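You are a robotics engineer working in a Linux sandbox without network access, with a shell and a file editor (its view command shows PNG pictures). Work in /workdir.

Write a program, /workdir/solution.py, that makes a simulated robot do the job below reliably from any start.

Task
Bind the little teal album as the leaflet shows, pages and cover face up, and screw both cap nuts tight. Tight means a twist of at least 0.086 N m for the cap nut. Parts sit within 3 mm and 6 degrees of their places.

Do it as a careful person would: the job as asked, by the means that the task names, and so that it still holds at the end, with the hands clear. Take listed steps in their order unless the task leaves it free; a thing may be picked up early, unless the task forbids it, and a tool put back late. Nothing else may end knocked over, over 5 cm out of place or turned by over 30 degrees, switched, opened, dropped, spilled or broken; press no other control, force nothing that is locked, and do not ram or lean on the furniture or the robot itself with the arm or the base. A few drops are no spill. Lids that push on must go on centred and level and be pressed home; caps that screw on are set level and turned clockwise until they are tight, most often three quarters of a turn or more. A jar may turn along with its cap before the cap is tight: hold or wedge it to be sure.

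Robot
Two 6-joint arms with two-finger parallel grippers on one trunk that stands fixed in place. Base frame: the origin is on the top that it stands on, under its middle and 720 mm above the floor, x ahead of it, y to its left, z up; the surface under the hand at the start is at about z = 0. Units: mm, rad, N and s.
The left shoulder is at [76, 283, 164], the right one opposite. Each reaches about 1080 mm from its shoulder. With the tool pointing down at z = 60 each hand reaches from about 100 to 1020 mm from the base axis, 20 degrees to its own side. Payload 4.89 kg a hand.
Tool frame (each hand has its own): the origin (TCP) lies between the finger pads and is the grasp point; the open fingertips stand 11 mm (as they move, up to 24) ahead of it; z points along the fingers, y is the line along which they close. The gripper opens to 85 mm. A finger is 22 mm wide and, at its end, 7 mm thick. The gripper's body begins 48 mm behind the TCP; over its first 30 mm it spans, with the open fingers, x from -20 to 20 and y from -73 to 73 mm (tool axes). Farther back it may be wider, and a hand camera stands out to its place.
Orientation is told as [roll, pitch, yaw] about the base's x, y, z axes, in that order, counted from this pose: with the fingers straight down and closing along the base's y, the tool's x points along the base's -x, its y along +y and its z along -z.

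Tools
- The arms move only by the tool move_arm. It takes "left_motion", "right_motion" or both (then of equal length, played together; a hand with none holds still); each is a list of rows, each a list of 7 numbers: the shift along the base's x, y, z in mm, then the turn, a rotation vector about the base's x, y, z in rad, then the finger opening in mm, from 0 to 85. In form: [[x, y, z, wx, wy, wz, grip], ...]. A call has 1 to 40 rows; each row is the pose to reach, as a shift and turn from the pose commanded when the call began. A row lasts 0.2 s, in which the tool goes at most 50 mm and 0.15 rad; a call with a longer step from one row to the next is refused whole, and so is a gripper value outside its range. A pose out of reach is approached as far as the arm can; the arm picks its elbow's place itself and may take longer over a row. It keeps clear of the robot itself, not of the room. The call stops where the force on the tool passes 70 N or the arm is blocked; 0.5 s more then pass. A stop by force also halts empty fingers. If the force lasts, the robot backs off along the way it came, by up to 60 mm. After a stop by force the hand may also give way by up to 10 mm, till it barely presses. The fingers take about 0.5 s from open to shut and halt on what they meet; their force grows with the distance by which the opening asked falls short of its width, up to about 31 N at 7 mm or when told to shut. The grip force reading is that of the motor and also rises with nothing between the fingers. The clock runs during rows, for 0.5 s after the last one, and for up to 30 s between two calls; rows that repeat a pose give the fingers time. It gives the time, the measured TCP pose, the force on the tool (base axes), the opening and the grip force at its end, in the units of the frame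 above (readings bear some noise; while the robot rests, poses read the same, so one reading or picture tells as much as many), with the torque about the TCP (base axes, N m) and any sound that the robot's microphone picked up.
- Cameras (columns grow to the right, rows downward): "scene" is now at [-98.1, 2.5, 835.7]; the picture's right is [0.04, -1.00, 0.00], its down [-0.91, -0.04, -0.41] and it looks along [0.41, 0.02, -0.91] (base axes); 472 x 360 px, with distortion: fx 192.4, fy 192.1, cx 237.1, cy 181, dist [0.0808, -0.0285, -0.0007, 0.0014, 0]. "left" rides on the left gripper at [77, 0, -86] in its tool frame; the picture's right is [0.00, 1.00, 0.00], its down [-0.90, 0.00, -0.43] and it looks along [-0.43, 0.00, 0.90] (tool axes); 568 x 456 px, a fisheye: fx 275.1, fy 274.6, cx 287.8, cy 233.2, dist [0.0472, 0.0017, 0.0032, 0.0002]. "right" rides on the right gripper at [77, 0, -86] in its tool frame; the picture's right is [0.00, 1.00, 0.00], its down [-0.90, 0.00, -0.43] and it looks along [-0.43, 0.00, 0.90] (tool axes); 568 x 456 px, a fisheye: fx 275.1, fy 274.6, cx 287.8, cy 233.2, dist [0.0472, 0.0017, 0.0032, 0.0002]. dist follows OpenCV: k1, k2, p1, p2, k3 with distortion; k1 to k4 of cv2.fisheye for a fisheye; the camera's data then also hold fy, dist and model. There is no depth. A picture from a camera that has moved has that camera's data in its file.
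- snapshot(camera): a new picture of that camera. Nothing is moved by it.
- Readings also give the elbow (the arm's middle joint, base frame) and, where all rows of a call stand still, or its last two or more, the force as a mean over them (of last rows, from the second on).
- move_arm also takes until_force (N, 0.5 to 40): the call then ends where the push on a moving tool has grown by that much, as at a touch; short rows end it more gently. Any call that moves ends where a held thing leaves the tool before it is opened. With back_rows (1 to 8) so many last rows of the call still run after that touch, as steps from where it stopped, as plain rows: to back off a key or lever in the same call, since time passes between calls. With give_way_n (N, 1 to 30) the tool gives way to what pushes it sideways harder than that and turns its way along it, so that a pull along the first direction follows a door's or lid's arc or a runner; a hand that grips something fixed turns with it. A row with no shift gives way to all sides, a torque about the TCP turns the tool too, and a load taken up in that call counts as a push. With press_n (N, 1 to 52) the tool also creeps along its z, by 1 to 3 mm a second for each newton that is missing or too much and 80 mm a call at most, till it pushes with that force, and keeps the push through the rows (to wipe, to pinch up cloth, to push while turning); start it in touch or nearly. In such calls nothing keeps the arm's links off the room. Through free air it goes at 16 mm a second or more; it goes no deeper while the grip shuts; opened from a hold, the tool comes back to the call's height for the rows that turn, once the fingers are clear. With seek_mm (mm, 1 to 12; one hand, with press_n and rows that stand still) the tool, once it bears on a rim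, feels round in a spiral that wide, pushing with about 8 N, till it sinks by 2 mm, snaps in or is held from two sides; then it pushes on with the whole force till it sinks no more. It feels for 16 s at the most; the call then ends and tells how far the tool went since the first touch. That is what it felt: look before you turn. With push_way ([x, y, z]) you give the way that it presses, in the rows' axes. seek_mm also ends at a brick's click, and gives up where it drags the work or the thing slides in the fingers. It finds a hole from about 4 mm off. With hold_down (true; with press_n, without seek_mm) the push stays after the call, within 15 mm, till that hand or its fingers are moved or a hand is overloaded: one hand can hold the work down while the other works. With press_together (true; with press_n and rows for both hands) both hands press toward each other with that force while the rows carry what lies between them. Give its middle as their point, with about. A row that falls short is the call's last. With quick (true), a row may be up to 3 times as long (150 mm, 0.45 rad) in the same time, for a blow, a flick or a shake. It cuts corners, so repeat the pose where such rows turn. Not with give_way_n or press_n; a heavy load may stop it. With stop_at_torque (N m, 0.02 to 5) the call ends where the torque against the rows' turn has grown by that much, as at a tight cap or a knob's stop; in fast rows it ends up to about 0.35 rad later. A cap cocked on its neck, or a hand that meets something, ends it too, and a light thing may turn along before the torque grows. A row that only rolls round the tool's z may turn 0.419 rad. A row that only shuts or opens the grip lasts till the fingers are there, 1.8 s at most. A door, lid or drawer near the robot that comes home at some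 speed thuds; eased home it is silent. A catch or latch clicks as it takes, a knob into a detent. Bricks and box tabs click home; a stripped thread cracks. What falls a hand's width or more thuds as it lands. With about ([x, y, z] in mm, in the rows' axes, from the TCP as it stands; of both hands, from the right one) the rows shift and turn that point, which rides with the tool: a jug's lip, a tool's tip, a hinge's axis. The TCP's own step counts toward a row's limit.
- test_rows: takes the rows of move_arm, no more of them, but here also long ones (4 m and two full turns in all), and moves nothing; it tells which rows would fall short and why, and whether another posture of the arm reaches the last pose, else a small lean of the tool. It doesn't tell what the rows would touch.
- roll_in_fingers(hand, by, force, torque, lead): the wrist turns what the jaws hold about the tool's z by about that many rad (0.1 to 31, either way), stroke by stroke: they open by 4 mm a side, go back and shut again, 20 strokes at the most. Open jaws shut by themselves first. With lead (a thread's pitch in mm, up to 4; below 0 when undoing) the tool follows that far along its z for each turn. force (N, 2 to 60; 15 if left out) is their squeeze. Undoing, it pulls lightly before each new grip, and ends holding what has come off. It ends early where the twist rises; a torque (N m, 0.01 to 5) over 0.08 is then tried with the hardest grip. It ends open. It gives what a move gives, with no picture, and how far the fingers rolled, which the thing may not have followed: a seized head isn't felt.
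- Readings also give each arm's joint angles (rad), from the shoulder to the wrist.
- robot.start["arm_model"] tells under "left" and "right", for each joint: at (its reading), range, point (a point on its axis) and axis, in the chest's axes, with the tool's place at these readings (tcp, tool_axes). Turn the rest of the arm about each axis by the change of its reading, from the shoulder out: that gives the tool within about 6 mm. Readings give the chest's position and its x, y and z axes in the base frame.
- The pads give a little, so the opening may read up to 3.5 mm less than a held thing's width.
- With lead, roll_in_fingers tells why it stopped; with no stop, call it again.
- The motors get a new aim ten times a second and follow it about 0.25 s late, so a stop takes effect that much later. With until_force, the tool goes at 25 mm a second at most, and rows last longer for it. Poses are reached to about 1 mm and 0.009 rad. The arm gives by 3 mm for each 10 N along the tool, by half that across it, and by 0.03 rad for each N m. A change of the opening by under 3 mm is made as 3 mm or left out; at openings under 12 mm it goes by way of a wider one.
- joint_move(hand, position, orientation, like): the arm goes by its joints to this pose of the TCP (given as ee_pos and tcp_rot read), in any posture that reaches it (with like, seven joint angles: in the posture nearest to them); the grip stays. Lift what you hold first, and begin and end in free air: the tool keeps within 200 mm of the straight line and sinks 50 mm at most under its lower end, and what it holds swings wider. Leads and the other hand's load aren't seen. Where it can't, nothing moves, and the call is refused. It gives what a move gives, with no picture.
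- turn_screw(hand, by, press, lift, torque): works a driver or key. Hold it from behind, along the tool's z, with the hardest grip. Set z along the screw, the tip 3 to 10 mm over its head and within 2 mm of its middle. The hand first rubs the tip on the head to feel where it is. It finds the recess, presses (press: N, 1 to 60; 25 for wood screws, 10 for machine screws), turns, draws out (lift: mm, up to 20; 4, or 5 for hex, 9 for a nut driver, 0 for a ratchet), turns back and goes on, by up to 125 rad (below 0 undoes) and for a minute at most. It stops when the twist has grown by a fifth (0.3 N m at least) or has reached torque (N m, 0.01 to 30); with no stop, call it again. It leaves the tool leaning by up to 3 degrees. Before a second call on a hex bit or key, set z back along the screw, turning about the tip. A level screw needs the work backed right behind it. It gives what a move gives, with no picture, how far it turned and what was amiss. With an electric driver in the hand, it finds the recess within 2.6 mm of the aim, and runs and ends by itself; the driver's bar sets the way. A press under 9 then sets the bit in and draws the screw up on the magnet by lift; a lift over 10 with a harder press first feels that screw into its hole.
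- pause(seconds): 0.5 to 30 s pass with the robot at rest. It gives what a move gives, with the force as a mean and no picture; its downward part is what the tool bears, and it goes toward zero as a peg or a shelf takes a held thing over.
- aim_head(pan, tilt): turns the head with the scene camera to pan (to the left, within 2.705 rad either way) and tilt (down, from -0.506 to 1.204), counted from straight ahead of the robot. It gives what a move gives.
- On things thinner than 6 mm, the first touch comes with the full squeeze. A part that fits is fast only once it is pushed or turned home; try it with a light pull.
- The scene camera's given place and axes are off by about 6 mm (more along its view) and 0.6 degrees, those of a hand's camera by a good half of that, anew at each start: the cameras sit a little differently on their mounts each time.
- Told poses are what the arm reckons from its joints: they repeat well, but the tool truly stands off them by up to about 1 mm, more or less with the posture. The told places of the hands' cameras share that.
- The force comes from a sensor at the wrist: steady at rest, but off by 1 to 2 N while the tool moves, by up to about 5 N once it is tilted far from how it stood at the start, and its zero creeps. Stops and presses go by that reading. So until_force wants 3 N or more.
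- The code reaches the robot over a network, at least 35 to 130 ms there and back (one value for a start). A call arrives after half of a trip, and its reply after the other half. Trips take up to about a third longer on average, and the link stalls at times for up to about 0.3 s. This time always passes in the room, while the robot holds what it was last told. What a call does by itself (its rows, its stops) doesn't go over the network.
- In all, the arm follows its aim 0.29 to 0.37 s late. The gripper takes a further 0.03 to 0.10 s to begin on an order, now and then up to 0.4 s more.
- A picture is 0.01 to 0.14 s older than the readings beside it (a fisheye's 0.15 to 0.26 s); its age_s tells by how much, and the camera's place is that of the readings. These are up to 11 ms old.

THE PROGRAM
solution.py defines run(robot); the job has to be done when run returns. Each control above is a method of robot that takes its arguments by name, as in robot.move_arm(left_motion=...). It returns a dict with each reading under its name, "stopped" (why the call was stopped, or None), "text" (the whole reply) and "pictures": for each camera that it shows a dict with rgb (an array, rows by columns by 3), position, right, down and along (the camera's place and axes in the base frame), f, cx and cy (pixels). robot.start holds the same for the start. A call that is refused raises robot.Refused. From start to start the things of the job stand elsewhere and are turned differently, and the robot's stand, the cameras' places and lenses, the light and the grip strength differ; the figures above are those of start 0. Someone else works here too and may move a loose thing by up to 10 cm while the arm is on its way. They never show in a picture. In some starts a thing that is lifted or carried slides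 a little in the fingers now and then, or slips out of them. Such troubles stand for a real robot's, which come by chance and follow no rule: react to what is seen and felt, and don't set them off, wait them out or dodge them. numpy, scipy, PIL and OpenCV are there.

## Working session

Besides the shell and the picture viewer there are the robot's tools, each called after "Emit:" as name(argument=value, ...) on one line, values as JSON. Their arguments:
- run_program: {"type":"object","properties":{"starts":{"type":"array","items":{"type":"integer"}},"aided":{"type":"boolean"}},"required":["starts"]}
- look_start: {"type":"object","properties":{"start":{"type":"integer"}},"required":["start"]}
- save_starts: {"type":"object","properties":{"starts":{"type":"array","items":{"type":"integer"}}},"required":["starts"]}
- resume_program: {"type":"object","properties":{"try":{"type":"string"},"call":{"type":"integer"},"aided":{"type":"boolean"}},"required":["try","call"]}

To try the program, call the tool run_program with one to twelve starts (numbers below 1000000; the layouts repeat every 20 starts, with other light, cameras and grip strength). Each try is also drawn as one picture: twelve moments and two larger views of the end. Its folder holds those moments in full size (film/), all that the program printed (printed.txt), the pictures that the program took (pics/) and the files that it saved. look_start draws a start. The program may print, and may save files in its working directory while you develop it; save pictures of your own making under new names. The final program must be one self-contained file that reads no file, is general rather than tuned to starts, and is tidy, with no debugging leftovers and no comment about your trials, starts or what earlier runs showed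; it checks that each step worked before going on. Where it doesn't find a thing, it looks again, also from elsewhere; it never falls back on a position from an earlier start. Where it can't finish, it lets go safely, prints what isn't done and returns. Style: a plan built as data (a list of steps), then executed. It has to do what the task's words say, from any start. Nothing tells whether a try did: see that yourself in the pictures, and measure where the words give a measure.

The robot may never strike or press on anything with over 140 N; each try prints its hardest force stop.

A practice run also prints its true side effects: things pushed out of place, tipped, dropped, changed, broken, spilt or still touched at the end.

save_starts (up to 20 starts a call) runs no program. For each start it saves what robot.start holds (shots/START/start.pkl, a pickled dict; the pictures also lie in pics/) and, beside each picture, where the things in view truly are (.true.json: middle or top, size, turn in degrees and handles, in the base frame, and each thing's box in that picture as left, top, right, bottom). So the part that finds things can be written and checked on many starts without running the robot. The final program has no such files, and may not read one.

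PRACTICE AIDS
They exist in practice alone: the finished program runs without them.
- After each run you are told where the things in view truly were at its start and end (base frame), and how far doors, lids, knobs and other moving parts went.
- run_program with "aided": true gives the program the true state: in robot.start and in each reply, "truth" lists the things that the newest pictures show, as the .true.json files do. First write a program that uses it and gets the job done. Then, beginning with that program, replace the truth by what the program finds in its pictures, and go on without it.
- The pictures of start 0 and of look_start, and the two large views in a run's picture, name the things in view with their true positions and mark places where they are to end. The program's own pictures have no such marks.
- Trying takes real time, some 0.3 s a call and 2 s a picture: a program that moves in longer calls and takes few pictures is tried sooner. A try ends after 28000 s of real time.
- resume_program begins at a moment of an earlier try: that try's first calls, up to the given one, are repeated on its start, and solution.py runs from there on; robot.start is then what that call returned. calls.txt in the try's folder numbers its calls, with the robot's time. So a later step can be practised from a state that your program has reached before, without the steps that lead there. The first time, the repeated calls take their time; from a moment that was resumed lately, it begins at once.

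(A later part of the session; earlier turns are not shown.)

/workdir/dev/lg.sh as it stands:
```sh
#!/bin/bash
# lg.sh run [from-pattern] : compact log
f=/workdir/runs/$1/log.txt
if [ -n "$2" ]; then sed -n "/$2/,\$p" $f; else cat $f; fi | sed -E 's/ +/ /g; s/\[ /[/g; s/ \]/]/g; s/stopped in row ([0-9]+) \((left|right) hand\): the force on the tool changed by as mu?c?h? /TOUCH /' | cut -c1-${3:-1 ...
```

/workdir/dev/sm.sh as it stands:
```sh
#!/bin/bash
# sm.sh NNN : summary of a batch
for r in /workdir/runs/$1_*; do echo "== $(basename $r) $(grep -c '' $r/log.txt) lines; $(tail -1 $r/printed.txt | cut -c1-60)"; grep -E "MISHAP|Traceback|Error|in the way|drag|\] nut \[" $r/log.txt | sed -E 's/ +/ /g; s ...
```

Emit:
run_program(starts=[70,72,73,74,75,76,77,78,79,80], aided=true)

```text
start 70: the program ran to its end; ended at 770 s after 447 calls; force stops 0; side effects: none; picture: runs/039_start70/film.png
truly, at the start (base frame, mm): yellow album page middle [340.0, -255.0, 9.0], turned 53.0 degrees; spacer strip middle [210.0, 41.0, 7.0], turned 5.0 degrees; pink album page middle [461.0, 312.0, 8.0], turned 23.0 degrees; spacer strip middle [399.0, -451.0, 17.0], turned -166.0 degrees; cream album page middle [395.0, 105.0, 17.0], turned -91.0 degrees; front cover middle [290.0, -395.0, 18.0], turned -88.0 degrees; cap nut middle [213.0, -165.0, 9.0], turned 152.0 degrees; cap nut middle [397.0, -501.0, 12.0], turned 139.0 degrees; quilt square middle [818.0, -382.0, 160.0], its own corners [[973.0, -210.0, 160.0], [669.0, -227.0, 163.0], [674.0, -534.0, 161.0], [977.0, -518.0, 167.0]], 100% lying open; album leaflet middle [570.0, -65.0, 133.0], turned -90.0 degrees; ironing board middle [820.0, -350.0, -281.0], turned -90.0 degrees; iron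 heat dial middle [820.0, 45.0, 238.0], turned to 0.0 degrees (shut 0.0, open 270.0); iron middle [820.0, 60.0, 235.0], turned -90.0 degrees; album project board middle [340.0, -65.0, 8.0], turned -90.0 degrees; back cover middle [300.0, -65.0, 20.0], turned -90.0 degrees
truly, at the end (base frame, mm): yellow album page middle [300.0, -66.0, 12.0], turned -90.0 degrees; spacer strip middle [319.0, -66.0, 13.0], turned 90.0 degrees; pink album page middle [358.0, -67.0, 10.0], turned -90.0 degrees; spacer strip middle [400.0, -451.0, 17.0], turned -166.0 degrees; cream album page middle [395.0, 105.0, 17.0], turned -91.0 degrees; front cover middle [290.0, -395.0, 18.0], turned -88.0 degrees; cap nut middle [213.0, -165.0, 9.0], turned 152.0 degrees; cap nut middle [397.0, -501.0, 12.0], turned 139.0 degrees; album leaflet middle [570.0, -65.0, 133.0], turned -90.0 degrees
truly, parts that move: iron heat dial turns from 0 (shut) to 270 (open) degrees: 0 at the start, 0 to 0 on the way, 0 at the end
Stopped: there was no room to grasp the pink page. Not done: thread the pink page onto the posts; thread the spacer strip onto the posts; thread the cream page onto the posts; thread the front cover onto the posts; screw the first cap nut tight; screw the second cap nut tight

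start 72: the program ran to its end; ended at 956 s after 725 calls; force stops 0; side effects: none; picture: runs/039_start72/film.png
truly, at the start (base frame, mm): yellow album page middle [417.0, -188.0, 19.0], turned -97.0 degrees; spacer strip middle [219.0, 133.0, 7.0], turned -82.0 degrees; pink album page middle [436.0, 240.0, 14.0], turned -134.0 degrees; spacer strip middle [371.0, -482.0, 8.0], turned 7.0 degrees; cream album page middle [391.0, 46.0, 16.0], turned -90.0 degrees; front cover middle [290.0, -395.0, 18.0], turned -88.0 degrees; cap nut middle [325.0, 80.0, 12.0], turned 2.0 degrees; cap nut middle [247.0, -40.0, 12.0], turned 107.0 degrees; album leaflet middle [570.0, -65.0, 133.0], turned -90.0 degrees; quilt square middle [818.0, -382.0, 160.0], its own corners [[973.0, -210.0, 160.0], [669.0, -228.0, 163.0], [674.0, -534.0, 161.0], [977.0, -518.0, 167.0]], 100% lying open; ironing board middle [820.0, -350.0, -281.0], turned -90.0 degrees; iron heat dial middle [820.0, 45.0, 238.0], turned to 0.0 degrees (shut 0.0, open 270.0); iron middle [820.0, 60.0, 235.0], turned -90.0 degrees; album project board middle [340.0, -65.0, 8.0], turned -90.0 degrees
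truly, at the end (base frame, mm): yellow album page middle [300.0, -65.0, 11.0], turned -90.0 degrees; spacer strip middle [320.0, -65.0, 13.0], turned 90.0 degrees; pink album page middle [300.0, -65.0, 16.0], turned -90.0 degrees; front cover middle [300.0, -65.0, 23.0], turned -90.0 degrees; cap nut middle [310.0, 95.0, 12.0], turned 168.0 degrees; cap nut middle [247.0, -40.0, 12.0], turned 107.0 degrees; album leaflet middle [570.0, -65.0, 133.0], turned -90.0 degrees
truly, parts that move: iron heat dial turns from 0 (shut) to 270 (open) degrees: 0 at the start, 0 to 0 on the way, 0 at the end
Stopped: the cap nut has moved. Not done: screw the first cap nut tight; screw the second cap nut tight

start 73: the program ran to its end; ended at 878 s after 514 calls; force stops 0; side effects: none; picture: runs/039_start73/film.png
truly, at the start (base frame, mm): yellow album page middle [375.0, -196.0, 17.0], turned -162.0 degrees; spacer strip middle [375.0, 297.0, 15.0], turned 81.0 degrees; pink album page middle [208.0, 149.0, 8.0], turned 45.0 degrees; spacer strip middle [433.0, -435.0, 8.0], turned 89.0 degrees; cream album page middle [403.0, 27.0, 15.0], turned 113.0 degrees; front cover middle [290.0, -395.0, 18.0], turned -88.0 degrees; cap nut middle [223.0, -46.0, 12.0], turned 52.0 degrees; cap nut middle [226.0, -299.0, 12.0], turned 55.0 degrees; quilt square middle [818.0, -382.0, 160.0], its own corners [[973.0, -210.0, 160.0], [669.0, -228.0, 163.0], [674.0, -534.0, 161.0], [977.0, -518.0, 167.0]], 100% lying open; album leaflet middle [570.0, -65.0, 133.0], turned -90.0 degrees; ironing board middle [820.0, -350.0, -281.0], turned -90.0 degrees; iron heat dial middle [820.0, 45.0, 238.0], turned to 0.0 degrees (shut 0.0, open 270.0);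 iron middle [820.0, 60.0, 235.0], turned -90.0 degrees; album project board middle [340.0, -65.0, 8.0], turned -90.0 degrees
truly, at the end (base frame, mm): yellow album page middle [300.0, -65.0, 12.0], turned -90.0 degrees; spacer strip middle [344.0, -32.0, 9.0], turned -83.0 degrees; pink album page middle [300.0, -65.0, 17.0], turned -90.0 degrees; cream album page middle [403.0, 26.0, 15.0], turned 113.0 degrees; front cover middle [290.0, -395.0, 18.0], turned -88.0 degrees; cap nut middle [223.0, -46.0, 12.0], turned 52.0 degrees; cap nut middle [226.0, -299.0, 12.0], turned 55.0 degrees; album leaflet middle [570.0, -65.0, 133.0], turned -90.0 degrees
truly, parts that move: iron heat dial turns from 0 (shut) to 270 (open) degrees: 0 at the start, 0 to 0 on the way, 0 at the end
Stopped: the fingers did not take hold of the spacer strip. Not done: thread the spacer strip onto the posts; thread the cream page onto the posts; thread the front cover onto the posts; screw the first cap nut tight; screw the second cap nut tight

start 74: the program ran to its end; ended at 1231 s after 807 calls; force stops 0; side effects: none; picture: runs/039_start74/film.png
truly, at the start (base frame, mm): yellow album page middle [386.0, -287.0, 19.0], turned -93.0 degrees; spacer strip middle [394.0, 194.0, 18.0], turned 127.0 degrees; pink album page middle [393.0, 373.0, 9.0], turned 23.0 degrees; spacer strip middle [240.0, -237.0, 8.0], turned 2.0 degrees; cream album page middle [395.0, -6.0, 13.0], turned 67.0 degrees; front cover middle [290.0, -395.0, 18.0], turned -88.0 degrees; cap nut middle [222.0, -78.0, 12.0], turned 135.0 degrees; cap nut middle [466.0, -460.0, 9.0], turned -56.0 degrees; album leaflet middle [570.0, -65.0, 133.0], turned -90.0 degrees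; iron heat dial middle [820.0, 45.0, 238.0], turned to 0.0 degrees (shut 0.0, open 270.0); iron middle [820.0, 60.0, 235.0], turned -90.0 degrees; album project board middle [340.0, -65.0, 8.0], turned -90.0 degrees; quilt square middle [818.0, -382.0, 160.0], its own corners [[973.0, -210.0, 160.0], [669.0, -227.0, 163.0], [674.0, -534.0, 161.0], [977.0, -518.0, 167.0]], 100% lying open; back cover middle [300.0, -65.0, 20.0], turned -90.0 degrees; ironing board middle [820.0, -350.0, -281.0], turned -90.0 degrees
truly, at the end (base frame, mm): yellow album page middle [301.0, -65.0, 11.0], turned -90.0 degrees; pink album page middle [300.0, -65.0, 16.0], turned -90.0 degrees; front cover middle [300.0, -65.0, 23.0], turned -90.0 degrees; cap nut middle [250.0, 56.0, 12.0], turned -70.0 degrees; cap nut middle [467.0, -460.0, 9.0], turned -56.0 degrees; album leaflet middle [570.0, -65.0, 133.0], turned -90.0 degrees; quilt square middle [818.0, -382.0, 160.0], its own corners [[973.0, -210.0, 160.0], [669.0, -227.0, 163.0], [674.0, -534.0, 161.0], [977.0, -518.0, 167.0]], 100% lying open
truly, parts that move: iron heat dial turns from 0 (shut) to 270 (open) degrees: 0 at the start, 0 to 0 on the way, 0 at the end
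Stopped: the cap nut had to be stood level first. Not done: screw the first cap nut tight; screw the second cap nut tight

start 75: the program ran to its end; ended at 811 s after 586 calls; force stops 0; side effects: none; picture: runs/039_start75/film.png
truly, at the start (base frame, mm): yellow album page middle [374.0, -158.0, 15.0], turned -39.0 degrees; spacer strip middle [291.0, 205.0, 18.0], turned 64.0 degrees; pink album page middle [418.0, 349.0, 14.0], turned -180.0 degrees; spacer strip middle [215.0, -249.0, 12.0], turned 134.0 degrees; cream album page middle [378.0, 183.0, 15.0], turned 32.0 degrees; front cover middle [290.0, -345.0, 18.0], turned -88.0 degrees; cap nut middle [247.0, -134.0, 12.0], turned -79.0 degrees; cap nut middle [246.0, 1.0, 12.0], turned -134.0 degrees; iron heat dial middle [820.0, 95.0, 238.0], turned to 0.0 degrees (shut 0.0, open 270.0); iron middle [820.0, 110.0, 235.0], turned -90.0 degrees; album leaflet middle [570.0, -15.0, 133.0], turned -90.0 degrees; quilt square middle [818.0, -332.0, 160.0], its own corners [[973.0, -160.0, 160.0], [669.0, -177.0, 163.0], [674.0, -484.0, 161.0], [977.0, -468.0, 167.0]], 100% lying open; ironing board middle [820.0, -300.0, -281.0], turned -90.0 degrees; album project board middle [340.0, -15.0, 8.0], turned -90.0 degrees; back cover middle [300.0, -15.0, 20.0], turned -90.0 degrees
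truly, at the end (base frame, mm): yellow album page middle [299.0, -15.0, 11.0], turned -90.0 degrees; pink album page middle [299.0, -15.0, 16.0], turned -90.0 degrees; front cover middle [299.0, -16.0, 23.0], turned -89.0 degrees; cap nut middle [319.0, 25.0, 35.0], turned 168.0 degrees; cap nut middle [319.0, -55.0, 35.0], turned 90.0 degrees
truly, parts that move: iron heat dial turns from 0 (shut) to 270 (open) degrees: 0 at the start, 0 to 0 on the way, 0 at the end
The album is bound.

start 76: the program ran to its end; ended at 898 s after 589 calls; force stops 0; side effects: none; picture: runs/039_start76/film.png
truly, at the start (base frame, mm): yellow album page middle [347.0, -206.0, 16.0], turned 91.0 degrees; spacer strip middle [284.0, 141.0, 8.0], turned -76.0 degrees; pink album page middle [385.0, 389.0, 14.0], turned 128.0 degrees; spacer strip middle [411.0, -418.0, 7.0], turned 8.0 degrees; cream album page middle [345.0, 155.0, 17.0], turned -91.0 degrees; front cover middle [240.0, -345.0, 18.0], turned -88.0 degrees; cap nut middle [310.0, -303.0, 12.0], turned 173.0 degrees; cap nut middle [302.0, -345.0, 12.0], turned 111.0 degrees; iron heat dial middle [770.0, 95.0, 238.0], turned to 0.0 degrees (shut 0.0, open 270.0); iron middle [770.0, 110.0, 235.0], turned -90.0 degrees; album leaflet middle [529.0, 57.0, 133.0], turned -90.0 degrees; quilt square middle [768.0, -332.0, 160.0], its own corners [[923.0, -160.0, 160.0], [619.0, -178.0, 163.0], [624.0, -484.0, 161.0], [927.0, -468.0, 167.0]], 100% lying open; ironing board middle [770.0, -300.0, -281.0], turned -90.0 degrees; album project board middle [290.0, -15.0, 8.0], turned -90.0 degrees; back cover middle [250.0, -15.0, 20.0], turned -90.0 degrees
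truly, at the end (base frame, mm): yellow album page middle [249.0, -16.0, 11.0], turned -90.0 degrees; pink album page middle [250.0, -16.0, 16.0], turned -90.0 degrees; front cover middle [250.0, -16.0, 23.0], turned -90.0 degrees; cap nut middle [270.0, 24.0, 35.0], turned -126.0 degrees; cap nut middle [270.0, -56.0, 35.0], turned 164.0 degrees; quilt square middle [768.0, -332.0, 160.0], its own corners [[923.0, -160.0, 160.0], [619.0, -178.0, 163.0], [624.0, -484.0, 161.0], [927.0, -468.0, 167.0]], 100% lying open; album leaflet middle [529.0, 57.0, 133.0], turned -90.0 degrees
truly, parts that move: iron heat dial turns from 0 (shut) to 270 (open) degrees: 0 at the start, 0 to 0 on the way, 0 at the end
The album is bound.

start 77: the program ran to its end; ended at 882 s after 579 calls; force stops 0; side effects: none; picture: runs/039_start77/film.png
truly, at the start (base frame, mm): yellow album page middle [362.0, -238.0, 14.0], turned -29.0 degrees; spacer strip middle [409.0, 178.0, 8.0], turned 4.0 degrees; pink album page middle [426.0, 256.0, 15.0], turned 28.0 degrees; spacer strip middle [326.0, -436.0, 19.0], turned -118.0 degrees; cream album page middle [343.0, 91.0, 12.0], turned 63.0 degrees; front cover middle [290.0, -395.0, 18.0], turned -88.0 degrees; cap nut middle [228.0, 26.0, 12.0], turned -76.0 degrees; cap nut middle [213.0, -139.0, 9.0], turned -54.0 degrees; album leaflet middle [570.0, -65.0, 133.0], turned -90.0 degrees; iron heat dial middle [820.0, 45.0, 238.0], turned to 0.0 degrees (shut 0.0, open 270.0); iron middle [820.0, 60.0, 235.0], turned -90.0 degrees; album project board middle [340.0, -65.0, 8.0], turned -90.0 degrees; quilt square middle [818.0, -382.0, 160.0], its own corners [[973.0, -210.0, 160.0], [669.0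, -228.0, 163.0], [674.0, -534.0, 161.0], [977.0, -518.0, 167.0]], 100% lying open; back cover middle [300.0, -65.0, 20.0], turned -90.0 degrees; ironing board middle [820.0, -350.0, -281.0], turned -90.0 degrees
truly, at the end (base frame, mm): yellow album page middle [301.0, -65.0, 11.0], turned -90.0 degrees; pink album page middle [300.0, -66.0, 16.0], turned -90.0 degrees; front cover middle [300.0, -66.0, 23.0], turned -90.0 degrees; cap nut middle [321.0, -25.0, 35.0], turned -96.0 degrees; cap nut middle [301.0, -128.0, 30.0], turned 179.0 degrees; album leaflet middle [570.0, -65.0, 133.0], turned -90.0 degrees
truly, parts that move: iron heat dial turns from 0 (shut) to 270 (open) degrees: 0 at the start, 0 to 0 on the way, 0 at the end
Stopped: the cap nut is no longer where it was. Not done: screw the second cap nut tight

start 78: the program ran to its end; ended at 359 s after 252 calls; force stops 0; side effects: none; picture: runs/039_start78/film.png
truly, at the start (base frame, mm): yellow album page middle [380.0, -216.0, 16.0], turned 48.0 degrees; spacer strip middle [251.0, 177.0, 12.0], turned -16.0 degrees; pink album page middle [468.0, 238.0, 8.0], turned 111.0 degrees; spacer strip middle [332.0, -360.0, 18.0], turned 144.0 degrees; cream album page middle [421.0, 76.0, 15.0], turned -94.0 degrees; front cover middle [290.0, -395.0, 18.0], turned -88.0 degrees; cap nut middle [324.0, 61.0, 12.0], turned -175.0 degrees; cap nut middle [245.0, -242.0, 12.0], turned -67.0 degrees; album leaflet middle [570.0, -65.0, 133.0], turned -90.0 degrees; album project board middle [340.0, -65.0, 8.0], turned -90.0 degrees; iron heat dial middle [820.0, 45.0, 238.0], turned to 0.0 degrees (shut 0.0, open 270.0); iron middle [820.0, 60.0, 235.0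], turned -90.0 degrees; quilt square middle [818.0, -382.0, 160.0], its own corners [[973.0, -210.0, 160.0], [669.0, -227.0, 163.0], [674.0, -534.0, 161.0], [977.0, -518.0, 167.0]], 100% lying open; back cover middle [300.0, -65.0, 20.0], turned -90.0 degrees; ironing board middle [820.0, -350.0, -281.0], turned -90.0 degrees
truly, at the end (base frame, mm): yellow album page middle [301.0, -65.0, 12.0], turned -90.0 degrees; spacer strip middle [319.0, -65.0, 13.0], turned -90.0 degrees; pink album page middle [335.0, -28.0, 25.0], turned -106.0 degrees; spacer strip middle [332.0, -360.0, 18.0], turned 144.0 degrees; cream album page middle [421.0, 76.0, 15.0], turned -94.0 degrees; front cover middle [290.0, -395.0, 18.0], turned -88.0 degrees; cap nut middle [341.0, 147.0, 12.0], turned 177.0 degrees; cap nut middle [245.0, -242.0, 12.0], turned -67.0 degrees; album leaflet middle [570.0, -65.0, 133.0], turned -90.0 degrees
truly, parts that move: iron heat dial turns from 0 (shut) to 270 (open) degrees: 0 at the start, 0 to 0 on the way, 0 at the end
Stopped: there was no room to grasp the pink page. Not done: thread the pink page onto the posts; thread the spacer strip onto the posts; thread the cream page onto the posts; thread the front cover onto the posts; screw the first cap nut tight; screw the second cap nut tight

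start 79: the program did not end by itself; ended at 672 s after 452 calls; force stops 0; side effects: none; picture: runs/039_start79/film.png
truly, at the start (base frame, mm): yellow album page middle [404.0, -160.0, 16.0], turned -105.0 degrees; spacer strip middle [304.0, 158.0, 13.0], turned -116.0 degrees; pink album page middle [393.0, 299.0, 16.0], turned 102.0 degrees; spacer strip middle [444.0, -366.0, 8.0], turned -176.0 degrees; cream album page middle [374.0, 55.0, 17.0], turned 92.0 degrees; front cover middle [290.0, -395.0, 18.0], turned -88.0 degrees; cap nut middle [316.0, -196.0, 12.0], turned 135.0 degrees; cap nut middle [213.0, -267.0, 9.0], turned -146.0 degrees; quilt square middle [818.0, -382.0, 160.0], its own corners [[973.0, -210.0, 160.0], [669.0, -228.0, 163.0], [674.0, -534.0, 161.0], [977.0, -518.0, 167.0]], 100% lying open; album leaflet middle [570.0, -65.0, 133.0], turned -90.0 degrees; ironing board middle [820.0, -350.0, -281.0], turned -90.0 degrees; iron heat dial middle [820.0, 45.0, 238.0], turned to 0.0 degrees (shut 0.0, open 270.0); iron middle [820.0, 60.0, 235.0], turned -90.0 degrees; album project board middle [340.0, -65.0, 8.0], turned -90.0 degrees; back cover middle [300.0, -65.0, 20.0], turned -90.0 degrees
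truly, at the end (base frame, mm): yellow album page middle [301.0, -65.0, 12.0], turned -90.0 degrees; spacer strip middle [311.0, 200.0, 13.0], turned 180.0 degrees; pink album page middle [301.0, -66.0, 17.0], turned -90.0 degrees; cream album page middle [373.0, 55.0, 17.0], turned 91.0 degrees; front cover middle [290.0, -395.0, 18.0], turned -88.0 degrees; cap nut middle [316.0, -196.0, 12.0], turned 135.0 degrees; cap nut middle [213.0, -267.0, 9.0], turned -146.0 degrees; back cover middle [300.0, -65.0, 20.0], turned -90.0 degrees; album project board middle [340.0, -65.0, 8.0], turned -90.0 degrees; album leaflet middle [570.0, -65.0, 133.0], turned -90.0 degrees
truly, parts that move: iron heat dial turns from 0 (shut) to 270 (open) degrees: 0 at the start, 0 to 0 on the way, 0 at the end

start 80: the program ran to its end; ended at 667 s after 484 calls; force stops 0; side effects: none; picture: runs/039_start80/film.png
truly, at the start (base frame, mm): yellow album page middle [367.0, -147.0, 18.0], turned -105.0 degrees; spacer strip middle [183.0, 208.0, 8.0], turned -17.0 degrees; pink album page middle [277.0, 348.0, 15.0], turned -122.0 degrees; spacer strip middle [264.0, -298.0, 21.0], turned 171.0 degrees; cream album page middle [339.0, 183.0, 15.0], turned 139.0 degrees; front cover middle [240.0, -345.0, 18.0], turned -88.0 degrees; cap nut middle [398.0, -250.0, 12.0], turned 81.0 degrees; quilt square middle [768.0, -332.0, 160.0], its own corners [[923.0, -160.0, 160.0], [619.0, -178.0, 163.0], [624.0, -484.0, 161.0], [927.0, -468.0, 167.0]], 100% lying open; ironing board middle [770.0, -300.0, -281.0], turned -90.0 degrees; iron heat dial middle [770.0, 95.0, 238.0], turned to 0.0 degrees (shut 0.0, open 270.0); iron middle [770.0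, 110.0, 235.0], turned -90.0 degrees; album leaflet middle [520.0, -15.0, 133.0], turned -90.0 degrees
truly, at the end (base frame, mm): yellow album page middle [250.0, -16.0, 11.0], turned -90.0 degrees; pink album page middle [250.0, -15.0, 16.0], turned -90.0 degrees; cream album page middle [251.0, -16.0, 20.0], turned -90.0 degrees; front cover middle [250.0, -16.0, 23.0], turned -90.0 degrees; cap nut middle [270.0, 24.0, 35.0], turned 130.0 degrees; cap nut middle [270.0, -56.0, 35.0], turned -166.0 degrees; quilt square middle [768.0, -332.0, 160.0], its own corners [[923.0, -160.0, 160.0], [619.0, -178.0, 163.0], [624.0, -484.0, 161.0], [927.0, -468.0, 167.0]], 100% lying open
truly, parts that move: iron heat dial turns from 0 (shut) to 270 (open) degrees: 0 at the start, 0 to 0 on the way, 0 at the end
The album is bound.
```

```bash
cd /workdir; sed -i 's/in the way|drag|/in the way|drag|DROP|found|\\] posts|/' dev/sm.sh; for s in 70 78 79; do dev/sm.sh 039 | sed -n "/start$s/,/^==.*start[0-9]* /p" | grep -v "on purpose" | awk 'NR==1||/DROP/{d=1} d' | grep -v "^\[16\] found" | head -42; done; cat runs/039_start79/printed.txt
```

```text
== 039_start70 239 lines; Stopped: there was no room to grasp the pink page. Not done:
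[18] posts right [ 0.15 0.65 -0. ] [ 0.09 -0.5 -0. ] [0.71, 0.79]
[20] MISHAP the fingers did not take hold of the yellow page
[23] posts right [ 0.07 0.66 -0. ] [ 0.2 -0.48 -0. ] [0.77, 0.7]
[25] MISHAP the fingers did not take hold of the yellow page
[28] posts right [ 0.08 0.59 -0. ] [ 0.38 -0.16 -0. ] [0.79, 0.73]
[31] MISHAP the right hand  row 8 (right hand): the held thing left the tool
[33] found yellow page [ 339.91 -235.84 13.59] hd 81.14 lean [ 4.6 -0.1] 1.0
[49] DROP spacer strip [-69.19 -19.55 59.21] hd 152.47 lean [1.2 0.9]
[52] found spacer strip [311.8 -11.06 16.11] hd -95.33 lean [ 0.5 13.4] 0.98
[64] DROP pink page [21.8 44.47 58.07] hd 7.09 lean [0.2 0.3]
[67] found pink page [351.39 -80.72 11.95] hd -90.21 lean [-0.6 10.3] 0.99
[68] drag pink page [350.71 -79.95 38.32] hd 180.00 lean [ 0. -0.] by [25. 0. 0.]
[69] found pink page [350.27 -79.53 13.21] hd -89.99 lean [-0.3 10.2] 0.97
[69] MISHAP there was no room to grasp the pink page
[71] drag pink page [350.74 -79.62 38.44] hd 180.00 lean [ 0. -0.] by [ -0. -25. 0.]
[72] found pink page [355.89 -63.63 11.06] hd -90.86 lean [0.4 6.3] 0.98
[72] MISHAP there was no room to grasp the pink page
[74] drag pink page [356.19 -63.51 36.06] hd 180.00 lean [ 0. -0.] by [25. 43.3 0. ]
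[75] found pink page [356.68 -62.84 10.08] hd -90.61 lean [0. 4.7] 1.0
[75] MISHAP there was no room to grasp the pink page
[77] drag pink page [356.65 -63.32 35.53] hd 180.00 lean [ 0. -0.] by [25. 0. 0.]
[78] found pink page [356.7 -62.84 10.35] hd -90.59 lean [-0.2 4.7] 1.0
[78] MISHAP there was no room to grasp the pink page
[80] drag pink page [357. -63.02 35.53] hd 180.00 lean [ 0. -0.] by [25. 43.3 0. ]
[81] found pink page [356.94 -62.57 10.26] hd -90.56 lean [0.3 4.1] 1.0
[81] MISHAP there was no room to grasp the pink page
[83] drag pink page [357.01 -62.51 35.75] hd 180.00 lean [ 0. -0.] by [ -0. -50. 0.]
[84] found pink page [356.98 -63.84 10.21] hd -90.43 lean [-0.1 4.2] 1.0
[84] MISHAP there was no room to grasp the pink page
[86] drag pink page [357.03 -64.15 35.5 ] hd 180.00 lean [ 0. -0.] by [25. 0. 0.]
[87] found pink page [357.1 -64. 10.35] hd -90.26 lean [0.1 4.2] 1.0
[87] MISHAP there was no room to grasp the pink page
[89] drag pink page [357.38 -63.73 35.24] hd 180.00 lean [ 0. -0.] by [25. 43.3 0. ]
[90] found pink page [357.32 -63.84 10.37] hd -90.26 lean [0.4 3.8] 1.0
[90] MISHAP there was no room to grasp the pink page
[92] drag pink page [357.46 -63.57 35.6 ] hd 180.00 lean [ 0. -0.] by [ -0. -50. 0.]
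[93] found pink page [357.06 -65.16 10.54] hd -90.42 lean [-0.5 4.3] 1.0
[93] MISHAP there was no room to grasp the pink page
[95] drag pink page [357.4 -65.41 35.64] hd 180.00 lean [ 0. -0.] by [25. 0. 0.]
[96] found pink page [357.28 -64.88 10.16] hd -90.30 lean [-0.8 4.6] 1.0
[96] MISHAP there was no room to grasp the pink page
== 039_start78 155 lines; Stopped: there was no room to grasp the pink page. Not done:
[18] posts right [ 0.2 1.04 -0. ] [ 0.19 -0.39 -0. ] [0.74, 0.71]
[21] DROP yellow page [ 17.73 -17.62 59.2 ] hd 44.08 lean [ 1. -0.]
[24] found yellow page [279.83 -83.15 25.91] hd -46.49 lean [ 7.6 -19.2] 0.94
[36] DROP spacer strip [-143.03 -20.95 62.25] hd -135.38 lean [ 3.5 -2.8]
[38] found spacer strip [279.12 79.9 17.54] hd -44.03 lean [-3.7 -2.4] 1.0
[50] DROP pink page [-41.82 24.35 59.15] hd -21.77 lean [ 0.7 -0.5]
[53] found pink page [338.74 -17.1 13.62] hd -106.34 lean [ 6.8 34.5] 0.65
[53] found cap nut [341.15 150.04 18.44]  0.86
[54] MISHAP there was no room to grasp the pink page
[56] MISHAP there was no room to grasp the pink page
[58] MISHAP there was no room to grasp the pink page
[60] MISHAP there was no room to grasp the pink page
[62] MISHAP there was no room to grasp the pink page
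[64] MISHAP there was no room to grasp the pink page
[67] MISHAP the pink page has moved
[69] MISHAP there was no room to grasp the pink page
[71] MISHAP there was no room to grasp the pink page
[73] MISHAP there was no room to grasp the pink page
[75] MISHAP there was no room to grasp the pink page
[77] MISHAP there was no room to grasp the pink page
[79] MISHAP there was no room to grasp the pink page
[81] MISHAP there was no room to grasp the pink page
[83] MISHAP there was no room to grasp the pink page
== 039_start79 136 lines; 
== 039_start79 136 lines; 
[18] posts right [ 0.12 0.63 -0. ] [-0.21 -0.17 -0. ] [0.79, 0.73]
[21] DROP yellow page [ 0. -0. 56.5] 
[29] DROP spacer strip [155.93 119.75 58.11] hd 169.57 lean [-0. -0.1]
[31] found spacer strip [ 418.86 -221.98 18.72] hd -100.02 lean [ 3. 35.9] 0.93
[35] MISHAP the spacer strip sits askew in the fingers
[49] DROP pink page [-105.49 39.43 59.42] hd -55.54 lean [-1.5 -0.8]
[51] found pink page [340.37 40.52 18.08] hd -144.96 lean [ -7.5 -10. ] 0.93
[63] MISHAP the spacer strip sits askew in the fingers
[65] MISHAP the spacer strip is no longer where it was
[86] MISHAP no spacer strip is to be seen
[107] MISHAP no spacer strip is to be seen
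[128] MISHAP no spacer strip is to be seen
== 039_start80 258 lines; The album is bound.
```

```bash
cd /workdir; dev/lg.sh 039_start70 "" 200 | sed -n '/^.67/,/^.84/p' | grep -v -E "board watch|<cp" | head -50; python3 dev/pv.py 039_start70 0.8 3 68 69 72 75 84 96; cp m.png m1.png; python3 dev/pv.py 039_start78 0.8 3 52 53 54 66 67 83
```

```text
[67] found pink page [351.39 -80.72 11.95] hd -90.21 lean [-0.6 10.3] 0.99
[68] inspect pink page [350.22 -79.99 11.72] hd -89.99 lean [-0.8 9.5] 0.99
[68] drag pink page [350.71 -79.95 38.32] hd 180.00 lean [0. -0.] by [25. 0. 0.]
[68] feel TOUCH [350.7 -80.07 40.9] hd -180.00 lean [-0.1 0.3] [0.2, 0.1, 0.5]
[68] wipe fell short [375.8 -80.07 34.] hd -179.89 lean [-0.1 0.1] [-1.9, -0.9, 7.5]
[69] found pink page [350.27 -79.53 13.21] hd -89.99 lean [-0.3 10.2] 0.97
[69] MISHAP there was no room to grasp the pink page
[71] inspect pink page [350.24 -79.66 11.84] hd -90.04 lean [-0.7 9.6] 0.99
[71] drag pink page [350.74 -79.62 38.44] hd 180.00 lean [0. -0.] by [-0. -25. 0.]
[71] feel TOUCH [350.8 -79.37 41.] hd 180.00 lean [0.1 -0.] [0.1, -0.1, 0.7]
[71] wipe None [350.6 -103.67 39.7] hd 180.00 lean [0.1 -0.] [-0.3, 1.7, 5.3]
[72] found pink page [355.89 -63.63 11.06] hd -90.86 lean [0.4 6.3] 0.98
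[72] MISHAP there was no room to grasp the pink page
[74] shifted pink page [355.89 -63.63 11.06] hd -90.86 lean [0.4 6.3] to [355.92 -63.56 9.43] hd -91.13 lean [-1. 5.1] 1.0
[74] inspect pink page [355.92 -63.56 9.43] hd -91.13 lean [-1. 5.1] 1.0
[74] drag pink page [356.19 -63.51 36.06] hd 180.00 lean [0. -0.] by [25. 43.3 0.]
[74] feel TOUCH [356.6 -63.57 37.2] hd 180.00 lean [-0.1 -0.] [0.3, 0.2, 0.7]
[74] wipe None [380.9 -20.57 32.7] hd 180.00 lean [-0.2 -0.] [-0.5, -2.7, 4.8]
[75] found pink page [356.68 -62.84 10.08] hd -90.61 lean [0. 4.7] 1.0
[75] MISHAP there was no room to grasp the pink page
[77] inspect pink page [356.49 -63.36 8.9] hd -90.80 lean [-0.7 3.] 0.96
[77] drag pink page [356.65 -63.32 35.53] hd 180.00 lean [0. -0.] by [25. 0. 0.]
[77] feel TOUCH [356.6 -63.37 37.4] hd 179.71 lean [0.2 -0.] [0.5, 0.3, 0.8]
[77] wipe None [381.8 -63.27 32.5] hd 179.71 lean [0.2 0.3] [-3.7, -0.7, 7.8]
[78] found pink page [356.7 -62.84 10.35] hd -90.59 lean [-0.2 4.7] 1.0
[78] MISHAP there was no room to grasp the pink page
[80] inspect pink page [356.84 -63.06 8.89] hd -90.72 lean [-0.7 3.1] 0.98
[80] drag pink page [357. -63.02 35.53] hd 180.00 lean [0. -0.] by [25. 43.3 0.]
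[80] feel TOUCH [357.1 -62.67 37.4] hd -179.71 lean [0.1 0.] [0.1, 0.2, 0.6]
[80] wipe None [381.9 -19.87 33.] hd -179.71 lean [0. -0.] [-0.3, -1.6, 3.4]
[81] found pink page [356.94 -62.57 10.26] hd -90.56 lean [0.3 4.1] 1.0
[81] MISHAP there was no room to grasp the pink page
[83] inspect pink page [356.86 -62.55 9.11] hd -90.71 lean [-0.7 3.1] 1.0
[83] drag pink page [357.01 -62.51 35.75] hd 180.00 lean [0. -0.] by [-0. -50. 0.]
[83] feel TOUCH [356.9 -62.07 37.] hd 179.77 lean [-0. -0.1] [0.6, 0.3, 0.5]
[83] wipe None [357.4 -111.27 36.8] hd 179.83 lean [0.3 -0.1] [-0.7, 3.2, 5.9]
[84] found pink page [356.98 -63.84 10.21] hd -90.43 lean [-0.1 4.2] 1.0
```

View /workdir/m1.png

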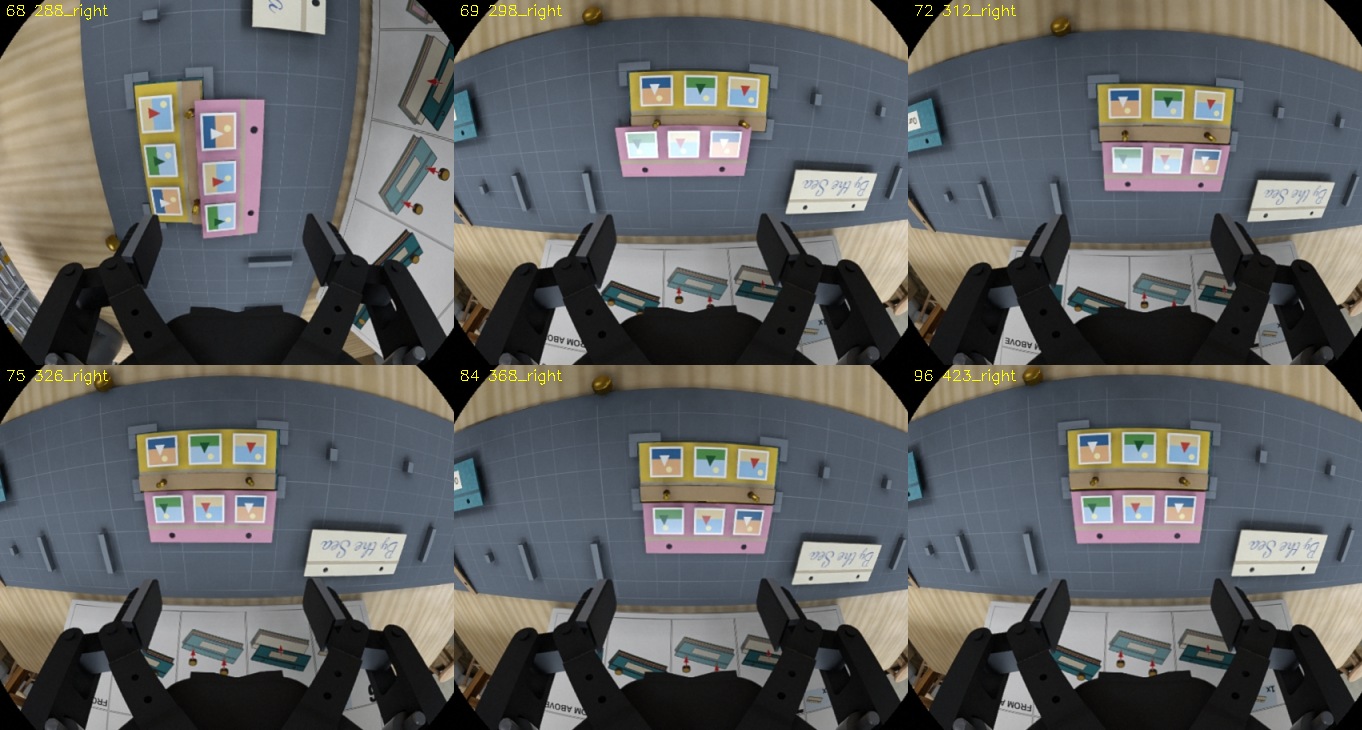

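View /workdir/m.png

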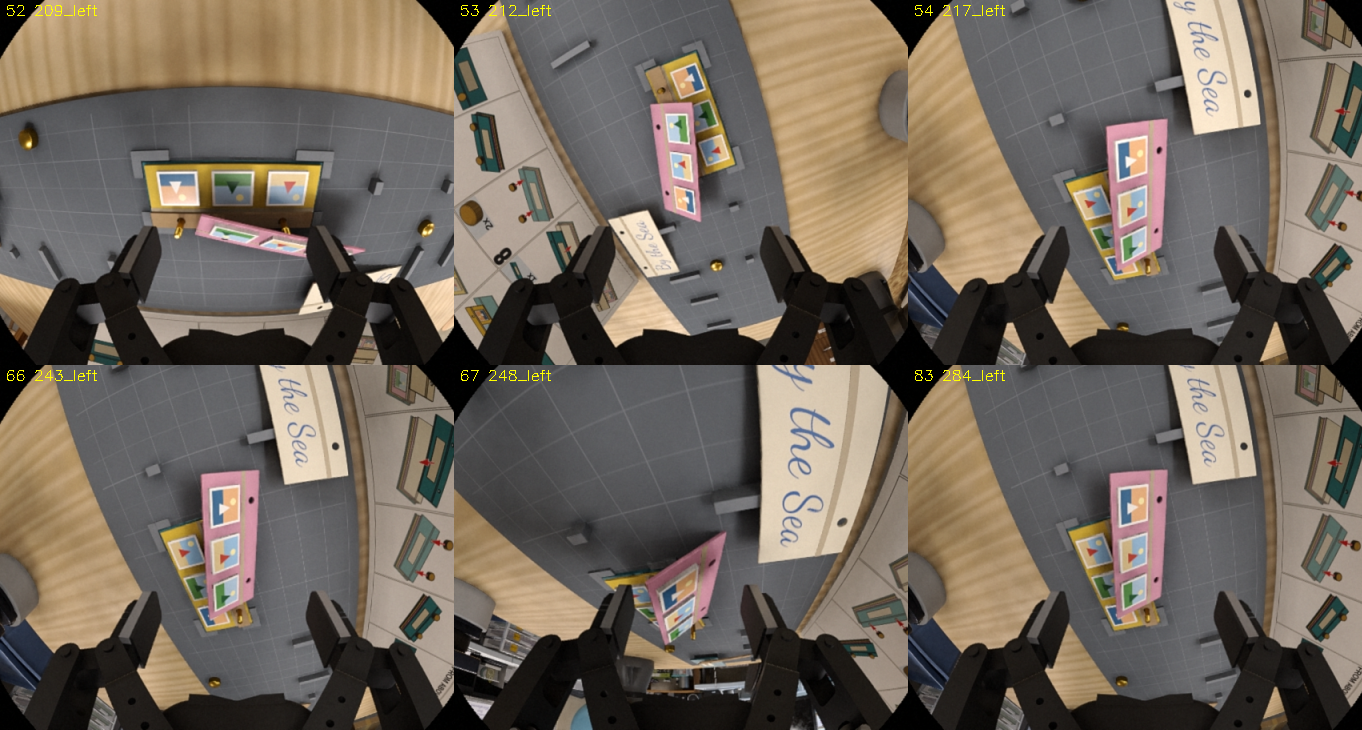

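```bash
cd /workdir; for s in 72 74 77; do dev/lg.sh 039_start$s "" 170 | tac | awk '/DROP/{print; exit} {print}' | tac | grep -v -E "board watch|<cp" | head -24; echo; done
```

```text
[120] DROP cap nut [-124.4 -5.55 49.21] hd 83.29 lean [0. 0.1]
[120] MISHAP dropped on purpose
[122] found cap nut [305.21 82.91 18.07] hd -0.00 lean [0. -0.] 0.98
[124] inspect cap nut [303.24 82.87 23.22] hd 0.00 lean [0. -0.] 0.67
[124] grasp [303.24 82.87 38.28] hd 150.00 lean [0. -0.] open 26.0 grounded False cost 0.0
[125] last look [302.51 83.27 24.33] hd 0.00 lean [0. -0.] 0.61
[125] feel None [303.14 83.38 42.2] hd 150.09 lean [-0. 0.2] [1.0, 0.5, 0.5]
[125] feel None [303.54 83.48 38.4] hd 150.09 lean [-0.1 0.1] [0.3, 0.2, 0.4]
[125] gripped opening 18.0 force 18.4 [0.4, 0.3, 0.3] short 0.17
[126] in hand [-0.03 0.12 -15.26] hd 0.00 lean [0.1 0.] 0.62 was [0.06 0. -15.24] hd 0.00 lean [0.1 -0.] opening 18.0
[126] MISHAP the cap nut had to be stood level first
[127] lay down cap nut [309.29 95.79 17.8] hd -89.96 lean [0. 0.] on edge False
[127] feel None [309.44 95.58 38.6] hd 89.99 lean [-0.2 0.1] [0.5, 0.4, 0.2]
[127] feel TOUCH [309.44 95.58 38.2] hd 89.99 lean [-0.1 0.1] [0.2, 0.2, 0.6]
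[129] inspect cap nut [309.73 95.26 22.3] hd -89.96 lean [0. 0.] 0.62
[129] grasp [309.73 95.26 37.36] hd 150.00 lean [0. -0.] open 26.0 grounded False cost 0.0
[130] last look [312.23 94.02 19.33] hd -89.96 lean [0. 0.] 0.27
[130] gone cap nut [309.73 95.26 22.3] hd -89.96 lean [0. 0.] 0.28
[130] MISHAP the cap nut has moved
[134] found cap nut [309.56 95.39 21.7] hd 0.00 lean [-0. 0.] 0.85
[136] inspect cap nut [309.62 95.27 22.66] hd 0.00 lean [-0. -0.] 0.53
[136] grasp [309.62 95.27 37.72] hd 150.00 lean [0. -0.] open 26.0 grounded False cost 0.0
[137] last look [312.29 93.91 19.76] hd 0.00 lean [-0. 0.] 0.25
[137] gone cap nut [309.62 95.27 22.66] hd 0.00 lean [-0. -0.] 0.25

[120] DROP cap nut [-11.66 -32.54 54.91] hd 132.79 lean [0.1 0.1]
[120] MISHAP dropped on purpose
[123] nut [319.38 -24.13 30.59] hd -0.00 lean [-0. -0.] 0.0 over its seat -5.7
[125] nut [319.44 -105.19 47.72] hd 0.00 lean [-0. -0.] 0.0 over its seat 11.42
[126] found cap nut [246.99 -52.19 17.76] hd 0.00 lean [0. 0.] 1.0
[128] shifted cap nut [246.99 -52.19 17.76] hd 0.00 lean [0. 0.] to [247.94 -53.59 20.83] hd 0.00 lean [0. 0.] 0.55
[128] inspect cap nut [246.16 -53.51 25.21] hd 0.00 lean [0. 0.] 0.57
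[128] grasp [246.16 -53.51 40.28] hd -150.00 lean [0. -0.] open 26.0 grounded False cost 0.01
[129] last look [247.1 -53.52 24.08] hd 0.00 lean [0. 0.] 0.64
[129] feel None [246.37 -53.36 43.6] hd -150.21 lean [-0.1 -0.1] [-0.2, -0.9, -0.1]
[129] feel None [246.47 -53.16 39.4] hd -150.21 lean [-0.1 -0.1] [-0.3, -0.6, 0.1]
[129] gripped opening 18.0 force 22.0 [-0.1, -0.7, 0.2] short 0.0
[130] in hand [-1.53 0.25 -15.52] hd 0.00 lean [0.1 0.] 0.67 was [-0.42 0. -15.06] hd 0.00 lean [0.1 0.] opening 18.0
[130] MISHAP the cap nut had to be stood level first
[131] lay down cap nut [249.81 55.7 18.2] hd -89.98 lean [0. 0.] on edge False
[131] feel None [249.67 54.24 40.] hd 90.22 lean [-0.2 -0.1] [-0.2, -0.7, -0.7]
[131] feel TOUCH [249.67 54.34 39.7] hd 90.22 lean [-0.2 -0.1] [0.0, -0.7, 0.0]
[133] inspect cap nut [249.42 54.36 22.8] hd -89.98 lean [0. 0.] 0.45
[133] grasp [249.42 54.36 37.86] hd -120.00 lean [0. -0.] open 26.0 grounded False cost 0.0
[134] last look [249.24 54.02 22.66] hd -89.98 lean [0. 0.] 0.87
[134] feel None [249.17 54.44 41.5] hd -120.13 lean [-0.2 0.1] [-0.2, -0.6, 0.3]
[134] feel None [249.37 54.54 37.2] hd -120.13 lean [-0.2 0.1] [-0.1, -0.6, 0.3]
[134] gripped opening 18.0 force 21.3 [-0.2, -0.4, 0.3] short -0.41
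[135] in hand [-0.61 0.22 -14.9] hd -0.00 lean [0. -0.2] 0.83 was [-0.03 0. -14.65] hd -0.00 lean [0. -0.2] opening 18.0

[125] DROP cap nut [61.81 1.99 53.49] hd 108.45 lean [0. 0.3]
[125] MISHAP dropped on purpose
[128] nut [318.89 -24.2 46.62] hd 0.00 lean [-0. 0.] 0.0 over its seat 10.51
[130] nut [318.86 -104.54 36.48] hd 0.00 lean [-0. -0.] 0.0 over its seat 0.38
[131] found cap nut [307.05 -124.56 18.88] hd -0.00 lean [-0. -0.] 0.98
[133] gone cap nut [307.05 -124.56 18.88] hd -0.00 lean [-0. -0.] 0.07
[133] found cap nut [312.47 -135.2 19.13] hd 0.00 lean [0. -0.] 0.79
[133] inspect cap nut [227.71 26.78 17.9] hd 0.00 lean [0. 0.] 0.83
[133] grasp [227.71 26.78 32.96] hd -120.00 lean [0. -0.] open 26.0 grounded False cost 0.0
[134] last look [228.02 27.25 17.52] hd 0.00 lean [0. 0.] 0.98
[134] feel None [227.79 26.93 37.3] hd -120.01 lean [0.1 0.1] [-0.7, -0.7, 0.6]
[134] feel None [227.99 26.83 32.9] hd -120.01 lean [0.1 0.1] [-1.3, -0.5, 0.5]
[134] gripped opening 18.0 force 21.3 [-1.0, -0.6, 0.2] short -0.06
[135] in hand [-0. 0.13 -14.91] hd 0.00 lean [-0.1 -0.] 0.93 was [-0.01 0. -14.9] hd -0.00 lean [-0.1 -0.] opening 18.0
[137] in hand [0.02 0.16 -14.91] hd 0.00 lean [-0.1 -0.] 0.88 was [-0. 0.13 -14.91] hd 0.00 lean [-0.1 -0.] opening 18.0
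[138] post [0.33 -0.24 0.] 0.95
[139] in hand [0.03 0.17 -14.92] hd 0.00 lean [-0.1 -0.] 0.76 was [0.02 0.16 -14.91] hd 0.00 lean [-0.1 -0.] opening 18.0
[139] line up [-0.33 -0.2 -0.17] nudge [0. 0. 0.]
[139] feel TOUCH [320.09 -24.27 56.1] hd -139.84 lean [0.1 0.1] [-0.1, -1.0, 0.9]
[139] feel TOUCH [320.09 -24.47 56.1] hd -139.84 lean [0.2 -0.] [-0.2, -0.7, 1.0]
[140] in hand [0.07 0.15 -14.91] hd 0.00 lean [-0.1 -0.] 0.81 was [0.03 0.17 -14.92] hd 0.00 lean [-0.1 -0.] opening 18.0
[140] nut bottom over tip -4.000814604381432 -4.200351000912697 [0.68 0.06]
[140] ===== screw the second cap nut tight
[141] gone cap nut [312.47 -135.2 19.13] hd 0.00 lean [0. -0.] 0.01
```

```bash
cd /workdir; for s in 73 ; do dev/lg.sh 039_start$s "" 170 | tac | awk '/DROP/{print; exit} {print}' | tac | grep -v -E "board watch|<cp|feel" | head -36; echo; done;  dev/lg.sh 039_start79 "" 170 | sed -n '/^.59/,/^.66/p'
```

```text
[68] DROP spacer strip [-11.28 27.56 57.59] hd 3.83 lean [-1.4 0.2]
[68] MISHAP dropped on purpose
[70] on posts? [319.83 -64.61 17.01] hd -90.35 lean [-0.2 -3.8] 0.39 rise [-1.98 -1.8]
[71] found spacer strip [337.83 -52.83 11.49] hd 91.10 lean [-0.2 16.3] 1.0
[73] inspect spacer strip [337.95 -53.22 12.1] hd 91.11 lean [0. 18.8] 1.0
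[73] drag spacer strip [337.95 -53.22 35.74] hd -90.00 lean [0. -0.] by [0. 25. 0.]
[73] wipe None [338.14 -28.43 34.9] hd -89.99 lean [-0.1 0.1] [0.1, -3.1, 5.5]
[74] found spacer strip [337.27 -31.76 13.67] hd -88.85 lean [0.4 1.9] 1.0
[74] MISHAP there was no room to grasp the spacer strip
[77] shifted spacer strip [337.27 -31.76 13.67] hd -88.85 lean [0.4 1.9] to [337.35 -31.12 12.87] hd -88.81 lean [3.1 0.6] 1.0
[77] inspect spacer strip [337.34 -31.39 11.89] hd -88.82 lean [1.7 0.9] 1.0
[77] drag spacer strip [337.34 -31.39 35.53] hd -90.00 lean [0. -0.] by [21.65 -12.5 0.]
[77] wipe None [358.54 -43.63 29.3] hd -89.82 lean [0.1 0.2] [-2.2, 1.1, 8.0]
[78] found spacer strip [339.53 -32.83 11.55] hd -88.68 lean [0.5 5.8] 0.99
[78] MISHAP there was no room to grasp the spacer strip
[81] inspect spacer strip [339.79 -32.59 11.73] hd -88.71 lean [0.1 14.3] 1.0
[81] grasp [344.76 15.88 35.87] hd 98.60 lean [-27.6 12.5] open 22.0 grounded True cost 3.01
[82] last look [340.01 -30.84 12.4] hd -88.74 lean [0.3 15.4] 0.86
[82] gripped opening 8.9 force 0.3 [-0.4, 0.1, 0.7] short -0.62
[82] MISHAP the fingers did not take hold of the spacer strip
[84] shifted spacer strip [339.79 -32.58 11.63] hd -88.70 lean [0.1 14.8] to [341.69 -34.39 11.62] hd -82.36 lean [-0.2 7.9] 1.0
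[85] inspect spacer strip [341.69 -34.45 11.66] hd -82.45 lean [0.1 7.2] 1.0
[85] grasp [350.58 -78.77 34.9] hd -85.13 lean [20.6 9.6] open 18.5 grounded False cost 2.7
[86] last look [342.4 -36.32 12.93] hd -82.48 lean [-0.1 6.7] 1.0
[86] gripped opening 8.4 force 0.0 [1.9, -0.8, 1.4] short 0.53
[86] MISHAP the fingers did not take hold of the spacer strip
[88] shifted spacer strip [341.81 -34.44 11.76] hd -82.44 lean [0.1 7.8] to [339.41 -34.68 11.72] hd -83.11 lean [1.9 -0.] 0.99
[89] inspect spacer strip [339.33 -34.52 11.56] hd -83.11 lean [1.8 -0.1] 0.99
[89] drag spacer strip [339.33 -34.52 35.2] hd 180.00 lean [0. -0.] by [21.65 12.5 0.]
[89] wipe None [361.34 -22.33 32.3] hd 179.71 lean [-0.3 0.3] [-2.5, -1.8, 4.8]
[90] found spacer strip [346.95 -30.92 9.44] hd -86.28 lean [0.2 2.7] 1.0
[90] MISHAP there was no room to grasp the spacer strip
[93] inspect spacer strip [346.95 -30.74 8.9] hd -86.53 lean [-0. 0.] 1.0
[93] drag spacer strip [346.95 -30.74 32.54] hd -90.00 lean [0. -0.] by [21.65 12.5 0.]
[93] wipe None [367.54 -18.63 29.4] hd -89.93 lean [-0. 0.4] [-4.6, -2.9, 5.9]
[94] found spacer strip [346.71 -31.01 9.97] hd -86.65 lean [-0.1 -2.4] 1.0

[59] on posts? [301.11 -66.62 17.28] hd -90.52 lean [-0.3 0.5] 0.93 rise [0.79 1.24]
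[59] ===== thread the spacer strip onto the posts
 <cp 7 t=318.1>
[61] shifted cream page [373.64 53.73 20.46] hd 90.63 lean [-5.6 -8.8] to [373.82 53.7 18.66] hd 91.24 lean [0.1 0.4] 0.99
[61] inspect spacer strip [306.06 156.67 13.42] hd 63.41 lean [24.8 49.8] 0.62
[61] grasp [312.13 171.57 30.23] hd -116.59 lean [-0.1 0.1] open 22.0 grounded True cost 3.5
[62] last look [305.92 156.64 13.69] hd 63.41 lean [25. 49.9] 0.71
[62] feel None [312.18 171.59 34.1] hd -116.52 lean [-0.1 0.2] [-0.3, 0.7, -1.1]
[62] feel TOUCH [312.48 171.29 30.2] hd -116.52 lean [-0.1 0.2] [0.0, 0.0, -0.2]
[62] gripped opening 2.9 force 17.1 [0.1, 0.3, 0.0] short -0.26
[63] in hand [-16.63 0.02 -16.63] hd 0.04 lean [55.8 0.] 0.28 was [-15.97 0. -16.61] hd -0.06 lean [55.8 -0.1] opening 2.9
[63] MISHAP the spacer strip sits askew in the fingers
 <cp 8 t=339.9>
[64] board watch ['right'] [-0.35 0.23 0.] hd 0.00 lean [0. -0.] 0.98 0.98 [0.95 1. nan 1.]
[64] lay down spacer strip [311.27 193.88 9.1] hd -0.07 lean [0. 0.] on edge True
[64] feel None [327.08 184.89 35.3] hd -179.89 lean [34.3 0.2] [-0.1, 1.2, 0.4]
[64] feel TOUCH [327.08 184.99 29.7] hd -179.89 lean [34.4 0.2] [0.3, 1.6, 1.0]
[65] gone spacer strip [311.27 193.88 9.1] hd -0.07 lean [0. 0.] 0.0
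[65] MISHAP the spacer strip is no longer where it was
 <cp 9 t=358.9>
[66] board watch ['right'] [-0.23 0.28 -0.] hd 0.00 lean [0. -0.] 0.98 0.98 [0.95 1. nan 1.]
```

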